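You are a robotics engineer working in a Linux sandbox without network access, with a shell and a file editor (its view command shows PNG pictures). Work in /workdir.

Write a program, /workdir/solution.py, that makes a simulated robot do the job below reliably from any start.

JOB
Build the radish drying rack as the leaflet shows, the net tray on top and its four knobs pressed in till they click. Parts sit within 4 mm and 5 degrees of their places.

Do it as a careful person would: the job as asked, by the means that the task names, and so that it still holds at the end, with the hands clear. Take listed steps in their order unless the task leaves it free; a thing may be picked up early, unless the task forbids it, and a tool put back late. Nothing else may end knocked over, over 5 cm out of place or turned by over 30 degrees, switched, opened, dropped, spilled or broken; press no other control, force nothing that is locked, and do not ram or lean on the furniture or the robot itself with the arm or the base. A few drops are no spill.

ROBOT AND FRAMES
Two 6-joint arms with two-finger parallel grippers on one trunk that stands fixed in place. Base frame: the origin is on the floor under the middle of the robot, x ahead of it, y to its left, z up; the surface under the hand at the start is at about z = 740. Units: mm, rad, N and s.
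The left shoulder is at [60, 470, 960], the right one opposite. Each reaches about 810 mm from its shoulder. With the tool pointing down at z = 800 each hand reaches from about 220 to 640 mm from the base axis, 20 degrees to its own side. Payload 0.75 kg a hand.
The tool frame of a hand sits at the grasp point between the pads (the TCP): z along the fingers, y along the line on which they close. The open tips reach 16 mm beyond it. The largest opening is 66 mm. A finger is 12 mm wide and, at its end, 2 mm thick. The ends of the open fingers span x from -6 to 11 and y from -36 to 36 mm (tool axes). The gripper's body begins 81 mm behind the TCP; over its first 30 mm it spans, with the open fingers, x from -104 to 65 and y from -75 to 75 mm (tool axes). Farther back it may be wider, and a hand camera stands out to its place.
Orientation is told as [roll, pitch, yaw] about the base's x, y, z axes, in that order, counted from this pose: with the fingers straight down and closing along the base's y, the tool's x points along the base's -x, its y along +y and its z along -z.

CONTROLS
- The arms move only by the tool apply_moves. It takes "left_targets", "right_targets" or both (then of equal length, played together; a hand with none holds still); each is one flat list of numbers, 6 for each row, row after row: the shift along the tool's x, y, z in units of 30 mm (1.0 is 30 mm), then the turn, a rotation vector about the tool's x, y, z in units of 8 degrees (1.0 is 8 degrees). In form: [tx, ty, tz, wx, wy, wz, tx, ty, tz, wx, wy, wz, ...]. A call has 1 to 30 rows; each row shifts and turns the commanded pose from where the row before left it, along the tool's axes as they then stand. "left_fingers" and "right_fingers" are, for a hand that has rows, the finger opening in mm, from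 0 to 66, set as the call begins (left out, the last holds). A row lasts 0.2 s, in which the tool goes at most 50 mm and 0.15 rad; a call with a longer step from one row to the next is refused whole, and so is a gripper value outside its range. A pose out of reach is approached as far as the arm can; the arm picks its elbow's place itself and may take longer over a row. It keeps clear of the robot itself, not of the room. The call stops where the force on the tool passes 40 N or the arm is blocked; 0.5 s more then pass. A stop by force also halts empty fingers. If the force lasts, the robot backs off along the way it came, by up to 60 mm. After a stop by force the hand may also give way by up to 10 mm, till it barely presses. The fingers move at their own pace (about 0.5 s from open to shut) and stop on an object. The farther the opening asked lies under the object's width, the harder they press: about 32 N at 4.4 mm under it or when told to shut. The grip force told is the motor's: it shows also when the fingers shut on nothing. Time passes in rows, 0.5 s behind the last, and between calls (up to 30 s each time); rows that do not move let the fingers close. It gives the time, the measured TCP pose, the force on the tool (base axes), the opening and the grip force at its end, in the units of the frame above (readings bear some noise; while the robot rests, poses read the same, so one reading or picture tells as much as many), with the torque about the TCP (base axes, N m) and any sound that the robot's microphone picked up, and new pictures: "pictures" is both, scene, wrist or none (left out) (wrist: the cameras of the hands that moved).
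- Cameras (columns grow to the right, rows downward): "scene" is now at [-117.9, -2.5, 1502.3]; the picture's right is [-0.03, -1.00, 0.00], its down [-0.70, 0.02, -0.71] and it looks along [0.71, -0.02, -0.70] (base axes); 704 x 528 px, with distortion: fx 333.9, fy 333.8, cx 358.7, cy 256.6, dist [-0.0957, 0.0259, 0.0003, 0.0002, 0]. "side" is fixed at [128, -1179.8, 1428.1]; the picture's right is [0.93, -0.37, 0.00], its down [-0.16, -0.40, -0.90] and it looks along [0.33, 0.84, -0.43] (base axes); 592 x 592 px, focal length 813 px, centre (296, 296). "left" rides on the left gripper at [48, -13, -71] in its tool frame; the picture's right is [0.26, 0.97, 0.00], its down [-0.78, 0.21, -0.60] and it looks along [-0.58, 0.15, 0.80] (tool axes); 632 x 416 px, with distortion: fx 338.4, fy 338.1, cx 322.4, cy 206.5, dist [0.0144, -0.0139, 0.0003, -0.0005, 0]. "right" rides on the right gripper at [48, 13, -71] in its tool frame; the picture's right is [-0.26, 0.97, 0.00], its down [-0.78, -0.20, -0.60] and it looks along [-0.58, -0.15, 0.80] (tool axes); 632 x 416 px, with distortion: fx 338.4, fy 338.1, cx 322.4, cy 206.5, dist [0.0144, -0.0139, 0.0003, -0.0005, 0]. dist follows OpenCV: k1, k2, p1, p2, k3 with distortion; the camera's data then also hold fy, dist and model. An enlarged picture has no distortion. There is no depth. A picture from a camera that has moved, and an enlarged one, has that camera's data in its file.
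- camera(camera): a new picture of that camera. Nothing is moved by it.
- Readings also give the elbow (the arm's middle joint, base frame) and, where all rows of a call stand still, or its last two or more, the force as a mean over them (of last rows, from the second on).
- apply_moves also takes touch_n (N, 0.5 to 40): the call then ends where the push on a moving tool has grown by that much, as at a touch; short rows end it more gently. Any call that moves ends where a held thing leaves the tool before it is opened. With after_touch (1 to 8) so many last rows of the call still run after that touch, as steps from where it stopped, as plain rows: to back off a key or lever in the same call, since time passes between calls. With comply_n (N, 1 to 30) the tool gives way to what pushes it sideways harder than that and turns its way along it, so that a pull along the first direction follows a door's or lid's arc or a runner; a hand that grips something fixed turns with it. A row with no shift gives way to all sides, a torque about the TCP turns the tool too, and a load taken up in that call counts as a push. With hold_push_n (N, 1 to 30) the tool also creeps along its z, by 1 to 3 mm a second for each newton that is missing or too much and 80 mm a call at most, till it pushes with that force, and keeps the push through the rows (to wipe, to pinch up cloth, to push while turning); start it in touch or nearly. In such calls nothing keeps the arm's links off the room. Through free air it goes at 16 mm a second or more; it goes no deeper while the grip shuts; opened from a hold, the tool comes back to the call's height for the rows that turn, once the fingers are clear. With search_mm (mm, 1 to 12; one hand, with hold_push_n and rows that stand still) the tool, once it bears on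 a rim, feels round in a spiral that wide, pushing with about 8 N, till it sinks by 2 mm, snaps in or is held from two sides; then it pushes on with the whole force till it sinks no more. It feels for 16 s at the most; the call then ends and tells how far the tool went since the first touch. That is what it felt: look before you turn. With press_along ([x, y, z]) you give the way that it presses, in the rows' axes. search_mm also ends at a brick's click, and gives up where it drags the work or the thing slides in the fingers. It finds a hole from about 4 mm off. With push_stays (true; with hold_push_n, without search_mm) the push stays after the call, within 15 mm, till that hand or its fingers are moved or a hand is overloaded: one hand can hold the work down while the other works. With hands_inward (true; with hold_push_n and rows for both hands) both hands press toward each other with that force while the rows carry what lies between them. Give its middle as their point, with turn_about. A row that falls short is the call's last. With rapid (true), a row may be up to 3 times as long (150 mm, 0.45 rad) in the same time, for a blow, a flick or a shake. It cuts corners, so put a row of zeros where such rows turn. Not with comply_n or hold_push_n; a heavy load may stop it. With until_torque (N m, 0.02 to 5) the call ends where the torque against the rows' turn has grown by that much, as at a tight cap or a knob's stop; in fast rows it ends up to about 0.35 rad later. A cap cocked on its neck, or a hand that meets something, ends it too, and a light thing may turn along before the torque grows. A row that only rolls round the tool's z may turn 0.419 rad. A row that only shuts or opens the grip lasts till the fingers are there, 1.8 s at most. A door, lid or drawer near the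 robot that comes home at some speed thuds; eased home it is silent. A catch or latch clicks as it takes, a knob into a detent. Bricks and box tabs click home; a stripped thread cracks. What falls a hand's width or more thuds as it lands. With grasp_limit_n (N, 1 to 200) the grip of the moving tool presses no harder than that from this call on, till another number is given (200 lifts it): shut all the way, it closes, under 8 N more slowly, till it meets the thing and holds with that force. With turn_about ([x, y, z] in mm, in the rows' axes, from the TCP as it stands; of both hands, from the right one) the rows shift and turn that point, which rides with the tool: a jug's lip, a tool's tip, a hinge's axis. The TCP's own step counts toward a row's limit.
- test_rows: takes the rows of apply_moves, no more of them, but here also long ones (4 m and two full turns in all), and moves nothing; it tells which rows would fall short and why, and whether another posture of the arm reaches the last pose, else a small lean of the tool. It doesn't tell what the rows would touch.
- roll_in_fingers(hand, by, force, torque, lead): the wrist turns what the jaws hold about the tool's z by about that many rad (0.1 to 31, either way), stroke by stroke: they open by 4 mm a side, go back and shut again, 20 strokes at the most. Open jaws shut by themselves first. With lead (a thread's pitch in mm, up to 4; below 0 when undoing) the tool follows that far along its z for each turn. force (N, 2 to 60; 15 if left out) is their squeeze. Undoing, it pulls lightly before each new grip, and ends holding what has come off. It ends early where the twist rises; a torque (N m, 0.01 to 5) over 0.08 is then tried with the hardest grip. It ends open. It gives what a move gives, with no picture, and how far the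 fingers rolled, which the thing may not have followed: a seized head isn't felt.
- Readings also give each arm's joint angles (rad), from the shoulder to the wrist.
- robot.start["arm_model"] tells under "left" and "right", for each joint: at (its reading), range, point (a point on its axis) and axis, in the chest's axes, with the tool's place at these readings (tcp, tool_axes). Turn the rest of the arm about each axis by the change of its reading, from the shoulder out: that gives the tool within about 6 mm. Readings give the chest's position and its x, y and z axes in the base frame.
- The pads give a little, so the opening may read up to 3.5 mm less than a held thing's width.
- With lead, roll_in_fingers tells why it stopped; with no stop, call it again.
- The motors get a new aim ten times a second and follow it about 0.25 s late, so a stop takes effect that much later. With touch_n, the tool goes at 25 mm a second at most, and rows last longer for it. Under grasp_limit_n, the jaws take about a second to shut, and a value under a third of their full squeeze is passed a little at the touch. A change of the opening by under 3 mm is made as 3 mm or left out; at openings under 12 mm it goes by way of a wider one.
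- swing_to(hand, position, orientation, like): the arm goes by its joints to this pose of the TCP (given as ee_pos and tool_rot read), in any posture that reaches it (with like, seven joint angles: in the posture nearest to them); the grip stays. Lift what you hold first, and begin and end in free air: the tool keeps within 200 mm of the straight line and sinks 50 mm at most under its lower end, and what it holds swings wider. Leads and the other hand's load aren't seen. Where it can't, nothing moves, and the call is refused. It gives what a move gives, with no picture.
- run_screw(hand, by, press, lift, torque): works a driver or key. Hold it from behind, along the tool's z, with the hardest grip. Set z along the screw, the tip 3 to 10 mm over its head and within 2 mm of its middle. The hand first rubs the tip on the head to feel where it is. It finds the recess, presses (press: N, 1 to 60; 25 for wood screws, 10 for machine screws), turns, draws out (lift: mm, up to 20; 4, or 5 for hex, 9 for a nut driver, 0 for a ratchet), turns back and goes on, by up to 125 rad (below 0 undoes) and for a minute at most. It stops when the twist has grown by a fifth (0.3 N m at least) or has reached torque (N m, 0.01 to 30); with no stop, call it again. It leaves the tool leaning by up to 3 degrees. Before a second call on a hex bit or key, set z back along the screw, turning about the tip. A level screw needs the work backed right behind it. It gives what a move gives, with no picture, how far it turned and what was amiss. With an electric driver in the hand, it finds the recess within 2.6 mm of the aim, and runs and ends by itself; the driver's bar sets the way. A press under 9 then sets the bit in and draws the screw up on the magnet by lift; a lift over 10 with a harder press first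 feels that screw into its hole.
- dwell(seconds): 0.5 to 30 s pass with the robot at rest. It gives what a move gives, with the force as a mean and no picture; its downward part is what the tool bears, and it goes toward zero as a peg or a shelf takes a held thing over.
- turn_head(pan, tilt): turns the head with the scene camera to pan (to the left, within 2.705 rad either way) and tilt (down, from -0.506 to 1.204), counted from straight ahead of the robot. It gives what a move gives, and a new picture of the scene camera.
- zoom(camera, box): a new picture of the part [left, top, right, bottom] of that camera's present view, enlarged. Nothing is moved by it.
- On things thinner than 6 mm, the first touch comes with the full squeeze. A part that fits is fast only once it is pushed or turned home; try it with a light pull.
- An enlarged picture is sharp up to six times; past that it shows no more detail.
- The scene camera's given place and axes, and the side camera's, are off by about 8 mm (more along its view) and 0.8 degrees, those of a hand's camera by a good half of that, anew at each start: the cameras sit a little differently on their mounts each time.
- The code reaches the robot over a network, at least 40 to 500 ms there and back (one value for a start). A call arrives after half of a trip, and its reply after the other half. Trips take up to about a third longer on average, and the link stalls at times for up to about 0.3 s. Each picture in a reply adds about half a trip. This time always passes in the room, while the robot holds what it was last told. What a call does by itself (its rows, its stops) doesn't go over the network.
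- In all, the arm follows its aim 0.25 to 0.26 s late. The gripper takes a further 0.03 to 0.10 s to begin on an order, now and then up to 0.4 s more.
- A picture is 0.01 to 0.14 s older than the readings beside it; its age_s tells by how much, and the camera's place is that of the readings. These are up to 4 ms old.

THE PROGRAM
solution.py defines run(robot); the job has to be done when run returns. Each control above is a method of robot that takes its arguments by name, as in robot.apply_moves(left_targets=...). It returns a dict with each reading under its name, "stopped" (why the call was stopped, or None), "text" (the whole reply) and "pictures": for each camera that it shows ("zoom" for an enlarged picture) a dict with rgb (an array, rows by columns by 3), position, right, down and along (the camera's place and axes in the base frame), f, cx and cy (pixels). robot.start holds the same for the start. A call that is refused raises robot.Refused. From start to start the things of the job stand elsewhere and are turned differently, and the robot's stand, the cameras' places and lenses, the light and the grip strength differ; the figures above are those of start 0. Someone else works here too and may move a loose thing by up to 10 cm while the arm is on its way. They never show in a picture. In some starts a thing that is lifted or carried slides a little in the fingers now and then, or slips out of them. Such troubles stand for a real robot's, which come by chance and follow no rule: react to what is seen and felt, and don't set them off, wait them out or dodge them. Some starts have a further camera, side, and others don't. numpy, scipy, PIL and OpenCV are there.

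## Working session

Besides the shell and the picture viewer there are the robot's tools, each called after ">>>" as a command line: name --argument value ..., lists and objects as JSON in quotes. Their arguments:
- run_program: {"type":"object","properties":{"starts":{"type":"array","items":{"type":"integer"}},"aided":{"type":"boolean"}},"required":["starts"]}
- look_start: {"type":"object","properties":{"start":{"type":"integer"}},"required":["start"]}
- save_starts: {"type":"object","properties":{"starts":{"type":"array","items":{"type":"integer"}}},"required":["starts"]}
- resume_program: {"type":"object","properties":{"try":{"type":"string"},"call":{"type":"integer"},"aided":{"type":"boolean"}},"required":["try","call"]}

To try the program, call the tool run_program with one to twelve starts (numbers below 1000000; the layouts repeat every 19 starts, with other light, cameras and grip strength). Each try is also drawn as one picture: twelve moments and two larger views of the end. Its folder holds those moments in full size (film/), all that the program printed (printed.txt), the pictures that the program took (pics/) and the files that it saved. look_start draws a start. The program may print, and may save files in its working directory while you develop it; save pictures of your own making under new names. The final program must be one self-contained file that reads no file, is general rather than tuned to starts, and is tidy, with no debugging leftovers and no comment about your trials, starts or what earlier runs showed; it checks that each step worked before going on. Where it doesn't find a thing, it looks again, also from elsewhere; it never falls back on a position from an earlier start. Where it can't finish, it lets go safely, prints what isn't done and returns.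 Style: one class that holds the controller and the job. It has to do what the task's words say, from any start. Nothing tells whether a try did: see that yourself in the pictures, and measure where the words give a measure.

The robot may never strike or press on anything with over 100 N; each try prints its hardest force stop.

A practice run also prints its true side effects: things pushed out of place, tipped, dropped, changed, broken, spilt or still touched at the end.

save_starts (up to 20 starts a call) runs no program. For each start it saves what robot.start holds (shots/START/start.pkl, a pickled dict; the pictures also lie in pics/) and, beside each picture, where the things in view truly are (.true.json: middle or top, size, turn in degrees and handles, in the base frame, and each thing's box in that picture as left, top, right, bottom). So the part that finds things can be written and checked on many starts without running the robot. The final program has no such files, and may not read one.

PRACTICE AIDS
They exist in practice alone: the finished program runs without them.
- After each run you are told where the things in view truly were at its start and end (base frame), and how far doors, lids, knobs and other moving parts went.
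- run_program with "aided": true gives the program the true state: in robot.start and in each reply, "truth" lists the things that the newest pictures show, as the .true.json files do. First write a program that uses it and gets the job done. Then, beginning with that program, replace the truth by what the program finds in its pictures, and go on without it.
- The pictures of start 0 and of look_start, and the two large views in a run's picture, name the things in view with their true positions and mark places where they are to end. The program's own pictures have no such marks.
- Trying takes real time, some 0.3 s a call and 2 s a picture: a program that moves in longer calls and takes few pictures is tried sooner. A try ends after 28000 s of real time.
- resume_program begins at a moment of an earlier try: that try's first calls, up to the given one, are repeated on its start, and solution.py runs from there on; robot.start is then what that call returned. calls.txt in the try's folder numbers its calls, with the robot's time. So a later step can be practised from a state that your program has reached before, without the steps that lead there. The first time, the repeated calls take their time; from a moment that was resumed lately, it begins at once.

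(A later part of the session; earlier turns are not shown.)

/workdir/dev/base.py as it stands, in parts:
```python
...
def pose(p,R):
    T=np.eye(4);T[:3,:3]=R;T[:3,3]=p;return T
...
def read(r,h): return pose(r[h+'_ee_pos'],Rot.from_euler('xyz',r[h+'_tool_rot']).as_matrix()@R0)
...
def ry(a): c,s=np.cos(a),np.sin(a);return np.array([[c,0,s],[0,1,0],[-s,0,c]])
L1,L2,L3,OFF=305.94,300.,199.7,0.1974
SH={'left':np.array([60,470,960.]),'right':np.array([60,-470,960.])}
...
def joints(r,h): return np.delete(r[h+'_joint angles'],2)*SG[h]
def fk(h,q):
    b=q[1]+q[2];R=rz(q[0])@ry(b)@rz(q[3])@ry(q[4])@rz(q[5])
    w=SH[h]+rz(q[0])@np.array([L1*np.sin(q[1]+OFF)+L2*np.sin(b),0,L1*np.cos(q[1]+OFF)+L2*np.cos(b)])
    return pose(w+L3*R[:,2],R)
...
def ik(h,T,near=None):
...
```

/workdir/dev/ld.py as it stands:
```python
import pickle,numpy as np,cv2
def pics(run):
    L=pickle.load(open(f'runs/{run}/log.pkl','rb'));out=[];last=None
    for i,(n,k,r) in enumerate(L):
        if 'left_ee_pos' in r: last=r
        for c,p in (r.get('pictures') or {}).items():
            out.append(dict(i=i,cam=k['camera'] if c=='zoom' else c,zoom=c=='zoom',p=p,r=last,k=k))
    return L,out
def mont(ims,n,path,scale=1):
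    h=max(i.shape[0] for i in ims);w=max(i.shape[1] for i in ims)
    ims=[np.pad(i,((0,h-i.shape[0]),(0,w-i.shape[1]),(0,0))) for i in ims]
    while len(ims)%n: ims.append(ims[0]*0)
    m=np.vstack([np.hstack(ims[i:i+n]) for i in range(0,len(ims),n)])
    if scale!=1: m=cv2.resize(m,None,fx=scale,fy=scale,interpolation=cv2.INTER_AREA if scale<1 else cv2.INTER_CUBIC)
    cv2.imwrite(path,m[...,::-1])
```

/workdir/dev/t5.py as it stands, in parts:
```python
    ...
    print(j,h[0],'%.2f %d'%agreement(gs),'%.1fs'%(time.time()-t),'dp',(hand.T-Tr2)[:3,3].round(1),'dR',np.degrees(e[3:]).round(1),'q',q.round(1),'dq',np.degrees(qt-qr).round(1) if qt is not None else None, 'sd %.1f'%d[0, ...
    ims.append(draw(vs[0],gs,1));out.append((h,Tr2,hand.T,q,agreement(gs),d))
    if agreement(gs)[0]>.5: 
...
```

```bash
cd /workdir; cat > dev/t8.py <<'E'
import sys; sys.path.insert(0,'dev')
from base import *
np.set_printoptions(precision=2,suppress=True,linewidth=170)
def jac(h,q):
    T=fk(h,q);J=[]
    for k in range(6):
        d=q.copy();d[k]+=1e-5;U=fk(h,d);J.append(np.r_[(U-T)[:3,3]/1000,Rot.from_matrix(U[:3,:3]@T[:3,:3].T).as_rotvec()]/1e-5)
    return np.array(J).T
for run,hs,nmax in (('003_start0',['left'],88),('005_start2',['left','right'],999)):
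  L=pickle.load(open(f'runs/{run}/log.pkl','rb'))
  for h in hs:
    cmd=read(L[0][2],h);E=[];Tq=[];DQ=[];qp=ik(h,cmd);Q=[]
    for i,(n,k,r) in enumerate(L[:nmax]):
        if h+'_targets' in k:
            pq=[]
            for row in np.reshape(k[h+'_targets'],(-1,6)):
                cmd=cmd@pose(row[:3]*30,Rot.from_rotvec(np.radians(row[3:]*8)).as_matrix())
            q=ik(h,read(r,h),joints(r,h));qc=ik(h,cmd,q);E.append(qc-q);Tq.append(jac(h,q).T@np.r_[r[h+'_ft_force'],r[h+'_torque']]);DQ.append(qc-qp);qp=qc;Q.append(q)
    E,Tq,DQ,Q=map(np.array,(E,Tq,DQ,Q));print(run,h)
    for j in range(6):
        c=np.polyfit(E[:,j],Tq[:,j],1);up=DQ[:,j]>.04;dn=DQ[:,j]<-.04
        print(' j',j,'K %.1f off %.2f res %.2f'%(-c[0],c[1],np.std(Tq[:,j]-np.polyval(c,E[:,j]))),'up',(E[up,j]*1e3).round(0)[:14].tolist(),'dn',(E[dn,j]*1e3).round(0)[:14].tolist())
st=L[0][2]['arm_model']
for h in st:
    p=np.array(st[h]['point']);print(np.linalg.norm(p[3]-p[1]),np.linalg.norm(p[5]-p[3]),np.linalg.norm(p[5]-st[h]['tcp']),np.arctan2(np.hypot(*(p[3]-p[1])[:2]),(p[3]-p[1])[2])-st[h]['at'][1],p[1])
E
python3 dev/t8.py
```

```text
003_start0 left
 j 0 K 18.9 off -0.01 res 0.21 up [1.0, 2.0, 0.0] dn [-1.0]
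 j 1 K 14.4 off 0.01 res 0.25 up [5.0, 3.0] dn [-19.0]
 j 2 K 89.7 off -0.24 res 0.30 up [-2.0, 10.0, 8.0] dn [-11.0, -9.0]
 j 3 K -0.7 off -0.00 res 0.11 up [] dn []
 j 4 K -55.6 off -0.08 res 0.25 up [8.0] dn [-1.0, -10.0, -6.0]
 j 5 K 0.9 off 0.00 res 0.02 up [-3.0, -5.0, -1.0] dn [-8.0]
005_start2 left
 j 0 K -5.5 off -0.05 res 0.17 up [-11.0, -1.0, 2.0, 10.0, -7.0] dn [-5.0, -3.0, -11.0, 1.0]
 j 1 K 9.0 off -0.04 res 0.31 up [-1.0, 2.0, 4.0, -1.0, 5.0, 2.0, -3.0, -3.0, 0.0] dn [-17.0, -23.0, -18.0, -12.0, -19.0, -18.0, -30.0, -20.0, -12.0]
 j 2 K 33.9 off 0.00 res 0.68 up [-5.0, 8.0, 7.0, 6.0, 4.0, 8.0, 21.0, 4.0, 5.0] dn [-10.0, -6.0, -13.0, -11.0, -12.0, 9.0, 0.0, -31.0]
 j 3 K -1.9 off -0.06 res 0.08 up [21.0, 21.0] dn [17.0]
 j 4 K 10.4 off 0.04 res 0.45 up [2.0, 1.0, 5.0, 7.0, 9.0, 6.0, -2.0, 7.0, 14.0] dn [1.0, -4.0, -5.0, -4.0, -3.0, 2.0, -12.0, -13.0, 1.0]
 j 5 K 1.4 off -0.01 res 0.02 up [-14.0, -4.0, 4.0, 3.0, -4.0, -8.0, 8.0] dn [-9.0, -16.0, -17.0, -5.0, -6.0, 0.0, -8.0]
005_start2 right
 j 0 K 0.3 off 0.00 res 0.19 up [2.0, 3.0, -0.0] dn [15.0, -0.0, 7.0, 3.0, -4.0]
 j 1 K 6.9 off 0.10 res 0.35 up [10.0, 5.0, 6.0, 0.0, 6.0, 0.0, 7.0, 7.0, 3.0] dn [-20.0, -22.0, -18.0, -13.0, -22.0, -21.0, -15.0, -22.0, -16.0, -17.0]
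 j 2 K 102.3 off 0.10 res 0.54 up [0.0, 8.0, 9.0, 6.0, 7.0, 9.0, 7.0, 8.0] dn [-13.0, -5.0, -11.0, -3.0, -8.0, -3.0, -11.0]
 j 3 K 1.4 off -0.03 res 0.07 up [-6.0, -9.0] dn [-14.0]
 j 4 K -15.9 off -0.04 res 0.49 up [5.0, -3.0, 0.0, 2.0, 1.0, -1.0, -5.0, 3.0, 6.0] dn [-1.0, -2.0, -3.0, -9.0, -9.0, -8.0, -6.0, -3.0, -9.0, -3.0]
 j 5 K 1.2 off 0.01 res 0.02 up [8.0, 13.0, 10.0, 23.0, 9.0, 2.0] dn [13.0, -9.0, 15.0, 11.0, 3.0, 7.0, 7.0, 7.0]
305.8261107230709 299.99908333193287 199.72668825172065 0.19594044440144825 [ 60. 470.   0.]
305.8855995302819 299.9970166518327 199.82114502724679 0.19598428081758826 [  60. -470.    0.]
```

```bash
cd /workdir; sed -i 's/out.append((h,Tr2,hand.T/out.append((h,Tr,hand.T/' dev/t5.py; sed -i "s/OFF=305.94,300.,199.7,0.1974/OFF=305.86,300.,199.8,0.196/" dev/base.py; python3 dev/t5.py >/dev/null; python3 dev/t7.py | grep -A1 "'base'\] rms" | cut -c1-150; python3 - <<'E'
import sys; sys.path.insert(0,'dev')
from base import *
np.set_printoptions(precision=1,suppress=True,linewidth=170)
L=pickle.load(open('runs/003_start0/log.pkl','rb'))
print([k for k in L[-1][2]])
for i in range(30,42): print((np.array(joints(L[i][2],'left'))*1e3),ik('left',read(L[i][2],'left'))*1e3,L[i][2]['right_ee_pos'],L[i][2]['right_joint angles'])
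E
```

```text
left ['base'] rms [0.55 0.37 0.35 0.05 0.08 0.04] max [1.2 0.8 0.8 0.1 0.2 0.1]
left ['tool', 'base'] rms [0.25 0.17 0.28 0.04 0.08 0.03] max [0.7 0.3 0.6 0.1 0.2 0.1]
   dq [ 0.73 -0.18  0.16 -3.32 -2.26 -0.92] tool [-0.45 -0.04  2.53] [-0.02  0.   -1.01] base [-6.32  1.55  1.36] [-0.18  0.08  0.35] gain% [0. 0. 0. 
--
right ['base'] rms [0.53 0.27 0.29 0.09 0.08 0.07] max [1.2 0.7 0.5 0.2 0.2 0.2]
right ['tool', 'base'] rms [0.31 0.22 0.3  0.07 0.07 0.05] max [0.8 0.5 0.9 0.2 0.2 0.1]
   dq [ 0.28 -0.01 -0.86 -0.76  4.37  2.54] tool [-0.4   0.06  2.39] [-0.02 -0.03  2.78] base [10.99 -1.69 -0.78] [0.12 0.39 0.13] gain% [0. 0. 0. 0. 
['stopped', 'text', 'taken', 'pictures']
[  26.  143. 1960.   -7. 1051.   33.] [  26.1  142.5 1960.8   -5.4 1049.4   32.8] [284.3, -50.0, 1072.4] [1.08, 0.468, 0.0, 0.862, 0.0, 1.829, 1.075]
[  30.  143. 1960.   -7. 1051.   37.] [  28.6  142.6 1958.8   -5.4 1051.4   33.2] [284.3, -50.0, 1072.4] [1.08, 0.468, 0.0, 0.862, 0.0, 1.829, 1.075]
[  33.  143. 1960.   -7. 1051.   40.] [  32.4  143.2 1958.4   -5.3 1051.2   39.1] [284.3, -49.9, 1072.4] [1.08, 0.468, 0.0, 0.862, 0.0, 1.829, 1.075]
[  33.  143. 1958.   -7. 1051.   40.] [  32.7  142.1 1959.4   -5.4 1049.2   39.4] [284.3, -49.9, 1072.3] [1.08, 0.468, 0.0, 0.862, 0.0, 1.829, 1.075]
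[  37.  143. 1958.   -7. 1051.   44.] [  36.6  142.1 1959.    -7.6 1049.7   44.4] [284.3, -49.9, 1072.3] [1.08, 0.468, 0.0, 0.862, 0.0, 1.829, 1.075]
[  38.  143. 1958.   -7. 1051.   47.] [  39.6  142.6 1957.2   -7.6 1051.1   47.4] [284.3, -49.9, 1072.3] [1.08, 0.468, 0.0, 0.862, 0.0, 1.829, 1.075]
[  42.  143. 1958.   -7. 1051.   49.] [  41.8  143.  1956.7   -7.6 1051.2   49.6] [284.3, -49.9, 1072.3] [1.08, 0.468, 0.0, 0.862, 0.0, 1.829, 1.075]
[  45.  141. 1957.   -7. 1051.   52.] [  45.5  141.5 1958.3   -7.7 1049.1   53.3] [284.3, -49.9, 1072.3] [1.08, 0.468, 0.0, 0.862, 0.0, 1.829, 1.075]
[  47.  141. 1957.   -7. 1051.   54.] [  47.7  141.  1958.2   -7.6 1049.7   55.6] [284.3, -49.9, 1072.3] [1.08, 0.468, 0.0, 0.862, 0.0, 1.829, 1.075]
[  47.  141. 1957.   -7. 1051.   54.] [  47.7  141.1 1957.7   -7.6 1050.1   55.5] [284.3, -49.9, 1072.3] [1.08, 0.468, 0.0, 0.862, 0.0, 1.829, 1.075]
[  47.  141. 1957.   -7. 1051.   54.] [  46.9  140.9 1957.6   -7.6 1050.4   54.7] [284.3, -49.9, 1072.3] [1.08, 0.468, 0.0, 0.862, 0.0, 1.829, 1.075]
[  44.  141. 1957.   -7. 1052.   52.] [  43.3  141.5 1956.5   -7.7 1051.    52.1] [284.3, -49.9, 1072.3] [1.08, 0.468, 0.0, 0.862, 0.0, 1.829, 1.075]
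```

```bash
cd /workdir; ls; ls src dev runs; cat src/a_geometry.py src/b_shapes.py
```

```text
all.txt
dev
my
pics
runs
shots
solution.py
src
start0
dev:
base.py
ld.py
t1.py
t2.py
t3.py
t4.py
t5.py
t6.py
t7.py
t8.py
vis.py

runs:
002_start0
003_start0
004_start2
005_start2

src:
a_geometry.py
b_shapes.py
c_vision.py
# ---------------------------------------------------------------- poses

UP = np.array([0.0, 0.0, 1.0])
TOOL_DOWN = np.diag([-1.0, 1.0, -1.0])


def pose(place=(0, 0, 0), turn=None):
    """A 4 x 4 pose from a place and a rotation matrix."""
    T = np.eye(4)
    T[:3, 3] = place
    if turn is not None:
        T[:3, :3] = turn
    return T


def inverse(T):
    return pose(-T[:3, :3].T @ T[:3, 3], T[:3, :3].T)


def carry(T, points):
    """Points of the frame T, told in the frame that T is told in."""
    return np.asarray(points, float) @ T[:3, :3].T + T[:3, 3]


def rotation(vector):
    return cv2.Rodrigues(np.asarray(vector, float))[0]


def rotation_vector(R):
    return Rotation.from_matrix(R).as_rotvec()


def about_z(angle):
    c, s = np.cos(angle), np.sin(angle)
    return np.array([[c, -s, 0], [s, c, 0], [0, 0, 1]])


def about_y(angle):
    c, s = np.cos(angle), np.sin(angle)
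    return np.array([[c, 0, s], [0, 1, 0], [-s, 0, c]])


def twist(step):
    """The pose for a shift and a rotation vector."""
    return pose(step[:3], rotation(step[3:]))


def untwist(T):
    return np.r_[T[:3, 3], rotation_vector(T[:3, :3])]


def shifted(T, by):
    return pose(T[:3, 3] + by, T[:3, :3])


def unit(v):
    return v / np.maximum(np.linalg.norm(v, axis=-1, keepdims=True), 1e-9)


def wrap(angle):
    return (angle + np.pi) % (2 * np.pi) - np.pi


def bearing(v):
    return np.arctan2(v[1], v[0])


def angle_between(a, b):
    """In degrees."""
    return np.degrees(np.arccos(np.clip(unit(a) @ unit(b), -1, 1)))


def spread(shift, turn):
    """Six standard deviations from millimetres and degrees (one number or three each)."""
    return np.r_[np.ones(3) * shift, np.radians(np.ones(3) * turn)] + 1e-6


def frame(T, parent=None, shape=None, **more):
    """A node of the scene: a pose in its parent's frame, and perhaps a shape."""
    return SimpleNamespace(T=T, parent=parent, shape=shape, **more)


def world(node):
    return node.T if node.parent is None else world(node.parent) @ node.T


def lineage(node):
    return [] if node is None else [node] + lineage(node.parent)


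def attach(node, parent):
    """Hangs a node on another parent without moving it."""
    T = world(node)
    node.parent, node.T = parent, T if parent is None else inverse(world(parent)) @ T


# ---------------------------------------------------------------- shapes

TABLE, BAMBOO, BROWN, BOARD, HOLE, METAL, NET, RED, DARK = range(9)
COLOURS = np.array([(95, 118, 135), (175, 140, 85), (135, 90, 60), (88, 60, 48), (42, 24, 14),
                    (160, 160, 158), (55, 115, 70), (155, 40, 35), (36, 36, 36)], float)


def lathe(profile, x=0.0, y=0.0):
    """Bands of a turned solid; the profile's (radius, z, material) run upward along its outside."""
    return [(x, y, r0, z0, r1, z1, m) for (r0, z0, m), (r1, z1, _) in zip(profile, profile[1:])]


def hull(corners, material):
    """A convex solid: its face planes, its edges and its material."""
    corners = np.array(corners, float)
    solid = ConvexHull(corners)
    planes, edges = solid.equations, []
    for face, neighbours in enumerate(solid.neighbors):
        for k, other in enumerate(neighbours):
            if other > face and planes[face, :3] @ planes[other, :3] < 0.99:
                edges.append(corners[np.delete(solid.simplices[face], k)])
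    return np.unique(planes.round(6), axis=0), np.array(edges), material


def block(xs, ys, zs, material):
    return hull(list(itertools.product(xs, ys, zs)), material)


def shape(bands=(), hulls=(), hidden=()):
    """A shape of turned bands and convex solids; the hidden solids cover but give no edges."""
    bands = np.array(bands, float).reshape(-1, 7)
    rings = np.unique(np.r_[bands[:, :4], bands[:, [0, 1, 4, 5]]], axis=0)
    rings = rings[rings[:, 2] > 0]
    solids = list(hulls) + list(hidden)
    rim = np.c_[rings[:, 2], rings[:, 2], 0 * rings[:, 2]]
    extent = np.concatenate([rings[:, [0, 1, 3]] - rim, rings[:, [0, 1, 3]] + rim]
                            + [edges.reshape(-1, 3) for _, edges, _ in solids])
    lines = np.concatenate([np.zeros((0, 2, 3))] + [edges for _, edges, _ in hulls])
    return SimpleNamespace(bands=bands, rings=rings, lines=lines, solids=solids,
                           low=extent.min(0), high=extent.max(0))


def cast_shape(form, origin, rays):
    """Distance, material and normal where unit rays from origin first meet a shape."""
    count = len(rays)
    reach, material, normal = np.full(count, np.inf), np.zeros(count, int), np.zeros((count, 3))
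    every = np.arange(count)

    def take(t, m, n):
        nearer = t < reach
        reach[nearer], material[nearer], normal[nearer] = t[nearer], m[nearer], n[nearer]

    if len(form.bands):
        x, y, r0, z0, r1, z1, kind = form.bands.T
        ox, oy, oz = origin[0] - x, origin[1] - y, origin[2] - z0
        dx, dy, dz = rays[:, :1], rays[:, 1:2], rays[:, 2:]
        flat = z0 == z1
        slope = (r1 - r0) / np.where(flat, 1, z1 - z0)
        radius = r0 + slope * oz
        a = dx * dx + dy * dy - (slope * dz) ** 2
        b = ox * dx + oy * dy - radius * slope * dz
        root = np.sqrt(b * b - a * (ox * ox + oy * oy - radius ** 2))
        t = np.where(flat, -oz / dz, (-b - np.sign(z1 - z0) * root) / a)
        px, py = ox + t * dx, oy + t * dy
        r = np.hypot(px, py)
        share = np.where(flat, (r - r0) / (r1 - r0), (oz + t * dz) / (z1 - z0))
        t = np.where((t > 0) & (share >= 0) & (share <= 1), t, np.inf)
        k = t.argmin(1)
        out = (z1 - z0)[k] / r[every, k]
        take(t[every, k], kind[k].astype(int),
             unit(np.c_[px[every, k] * out, py[every, k] * out, (r0 - r1)[k]]))
    for planes, _, kind in form.solids:
        rate = rays @ planes[:, :3].T
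        t = -(planes[:, :3] @ origin + planes[:, 3]) / rate
        entries = np.where(rate < 0, t, -np.inf)
        k = entries.argmax(1)
        entry = entries[every, k]
        hit = (entry > 0) & (entry < np.where(rate > 0, t, np.inf).min(1))
        take(np.where(hit, entry, np.inf), np.full(count, kind), planes[k, :3])
    return reach, material, normal


def cast(things, origin, rays):
    """As cast_shape for a whole scene on the table; also tells which thing is met (-1: none)."""
    with np.errstate(all="ignore"):
        reach = np.where(rays[:, 2] < 0, (TABLE_Z - 3 - origin[2]) / rays[:, 2], 1e6)
        material, normal = np.full(len(rays), TABLE), np.tile(UP, (len(rays), 1))
        owner = np.full(len(rays), -1)
        for number, thing in enumerate(things):
            T, form = world(thing), thing.shape
            start, local = carry(inverse(T), origin), rays @ T[:3, :3]
            a, b = (form.low - 0.1 - start) / local, (form.high + 0.1 - start) / local
            near = np.flatnonzero(np.maximum(np.minimum(a, b).max(1), 0) < np.maximum(a, b).min(1))
            if len(near):
                t, m, n = cast_shape(form, start, local[near])
                nearer = t < np.where(owner[near] < 0, np.inf, reach[near])
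                k = near[nearer]
                reach[k], material[k], owner[k] = t[nearer], m[nearer], number
                normal[k] = n[nearer] @ T[:3, :3].T
    return reach, material, normal, owner


def outline(form, eye, pitch):
    """Points and tangents along a shape's edges and silhouettes, pitch radians apart for the eye."""
    x, y, r0, z0, r1, z1, _ = form.bands[form.bands[:, 3] < form.bands[:, 5]].T
    ex, ey = eye[0] - x, eye[1] - y
    cosine = (r0 + (r1 - r0) / (z1 - z0) * (eye[2] - z0)) / np.maximum(np.hypot(ex, ey), 1e-6)
    lines = [form.lines]
    for side in (1, -1):
        phi = np.arctan2(ey, ex) + side * np.arccos(np.clip(cosine, -1, 1))
        ends = [np.c_[x + r * np.cos(phi), y + r * np.sin(phi), z] for r, z in ((r0, z0), (r1, z1))]
        lines.append(np.stack(ends, 1)[np.abs(cosine) < 1])
    points, tangents = [np.zeros((0, 3))], [np.zeros((0, 3))]
    for a, b in np.concatenate(lines):
        count = int(round(np.linalg.norm(b - a) / (pitch * np.linalg.norm((a + b) / 2 - eye))))
        points.append(a + np.outer((np.arange(count) + 0.5) / max(count, 1), b - a))
        tangents.append(np.tile(unit(b - a), (count, 1)))
    for x, y, r, z in form.rings:
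        count = max(6, int(3 * np.pi * r / (pitch * np.linalg.norm(eye - (x, y, z)))))
        phi = (np.arange(count) + 0.3) * 2 * np.pi / count
        points.append(np.c_[x + r * np.cos(phi), y + r * np.sin(phi), np.full(count, z)])
        tangents.append(np.c_[-np.sin(phi), np.cos(phi), np.zeros(count)])
    return np.concatenate(points), np.concatenate(tangents)
```

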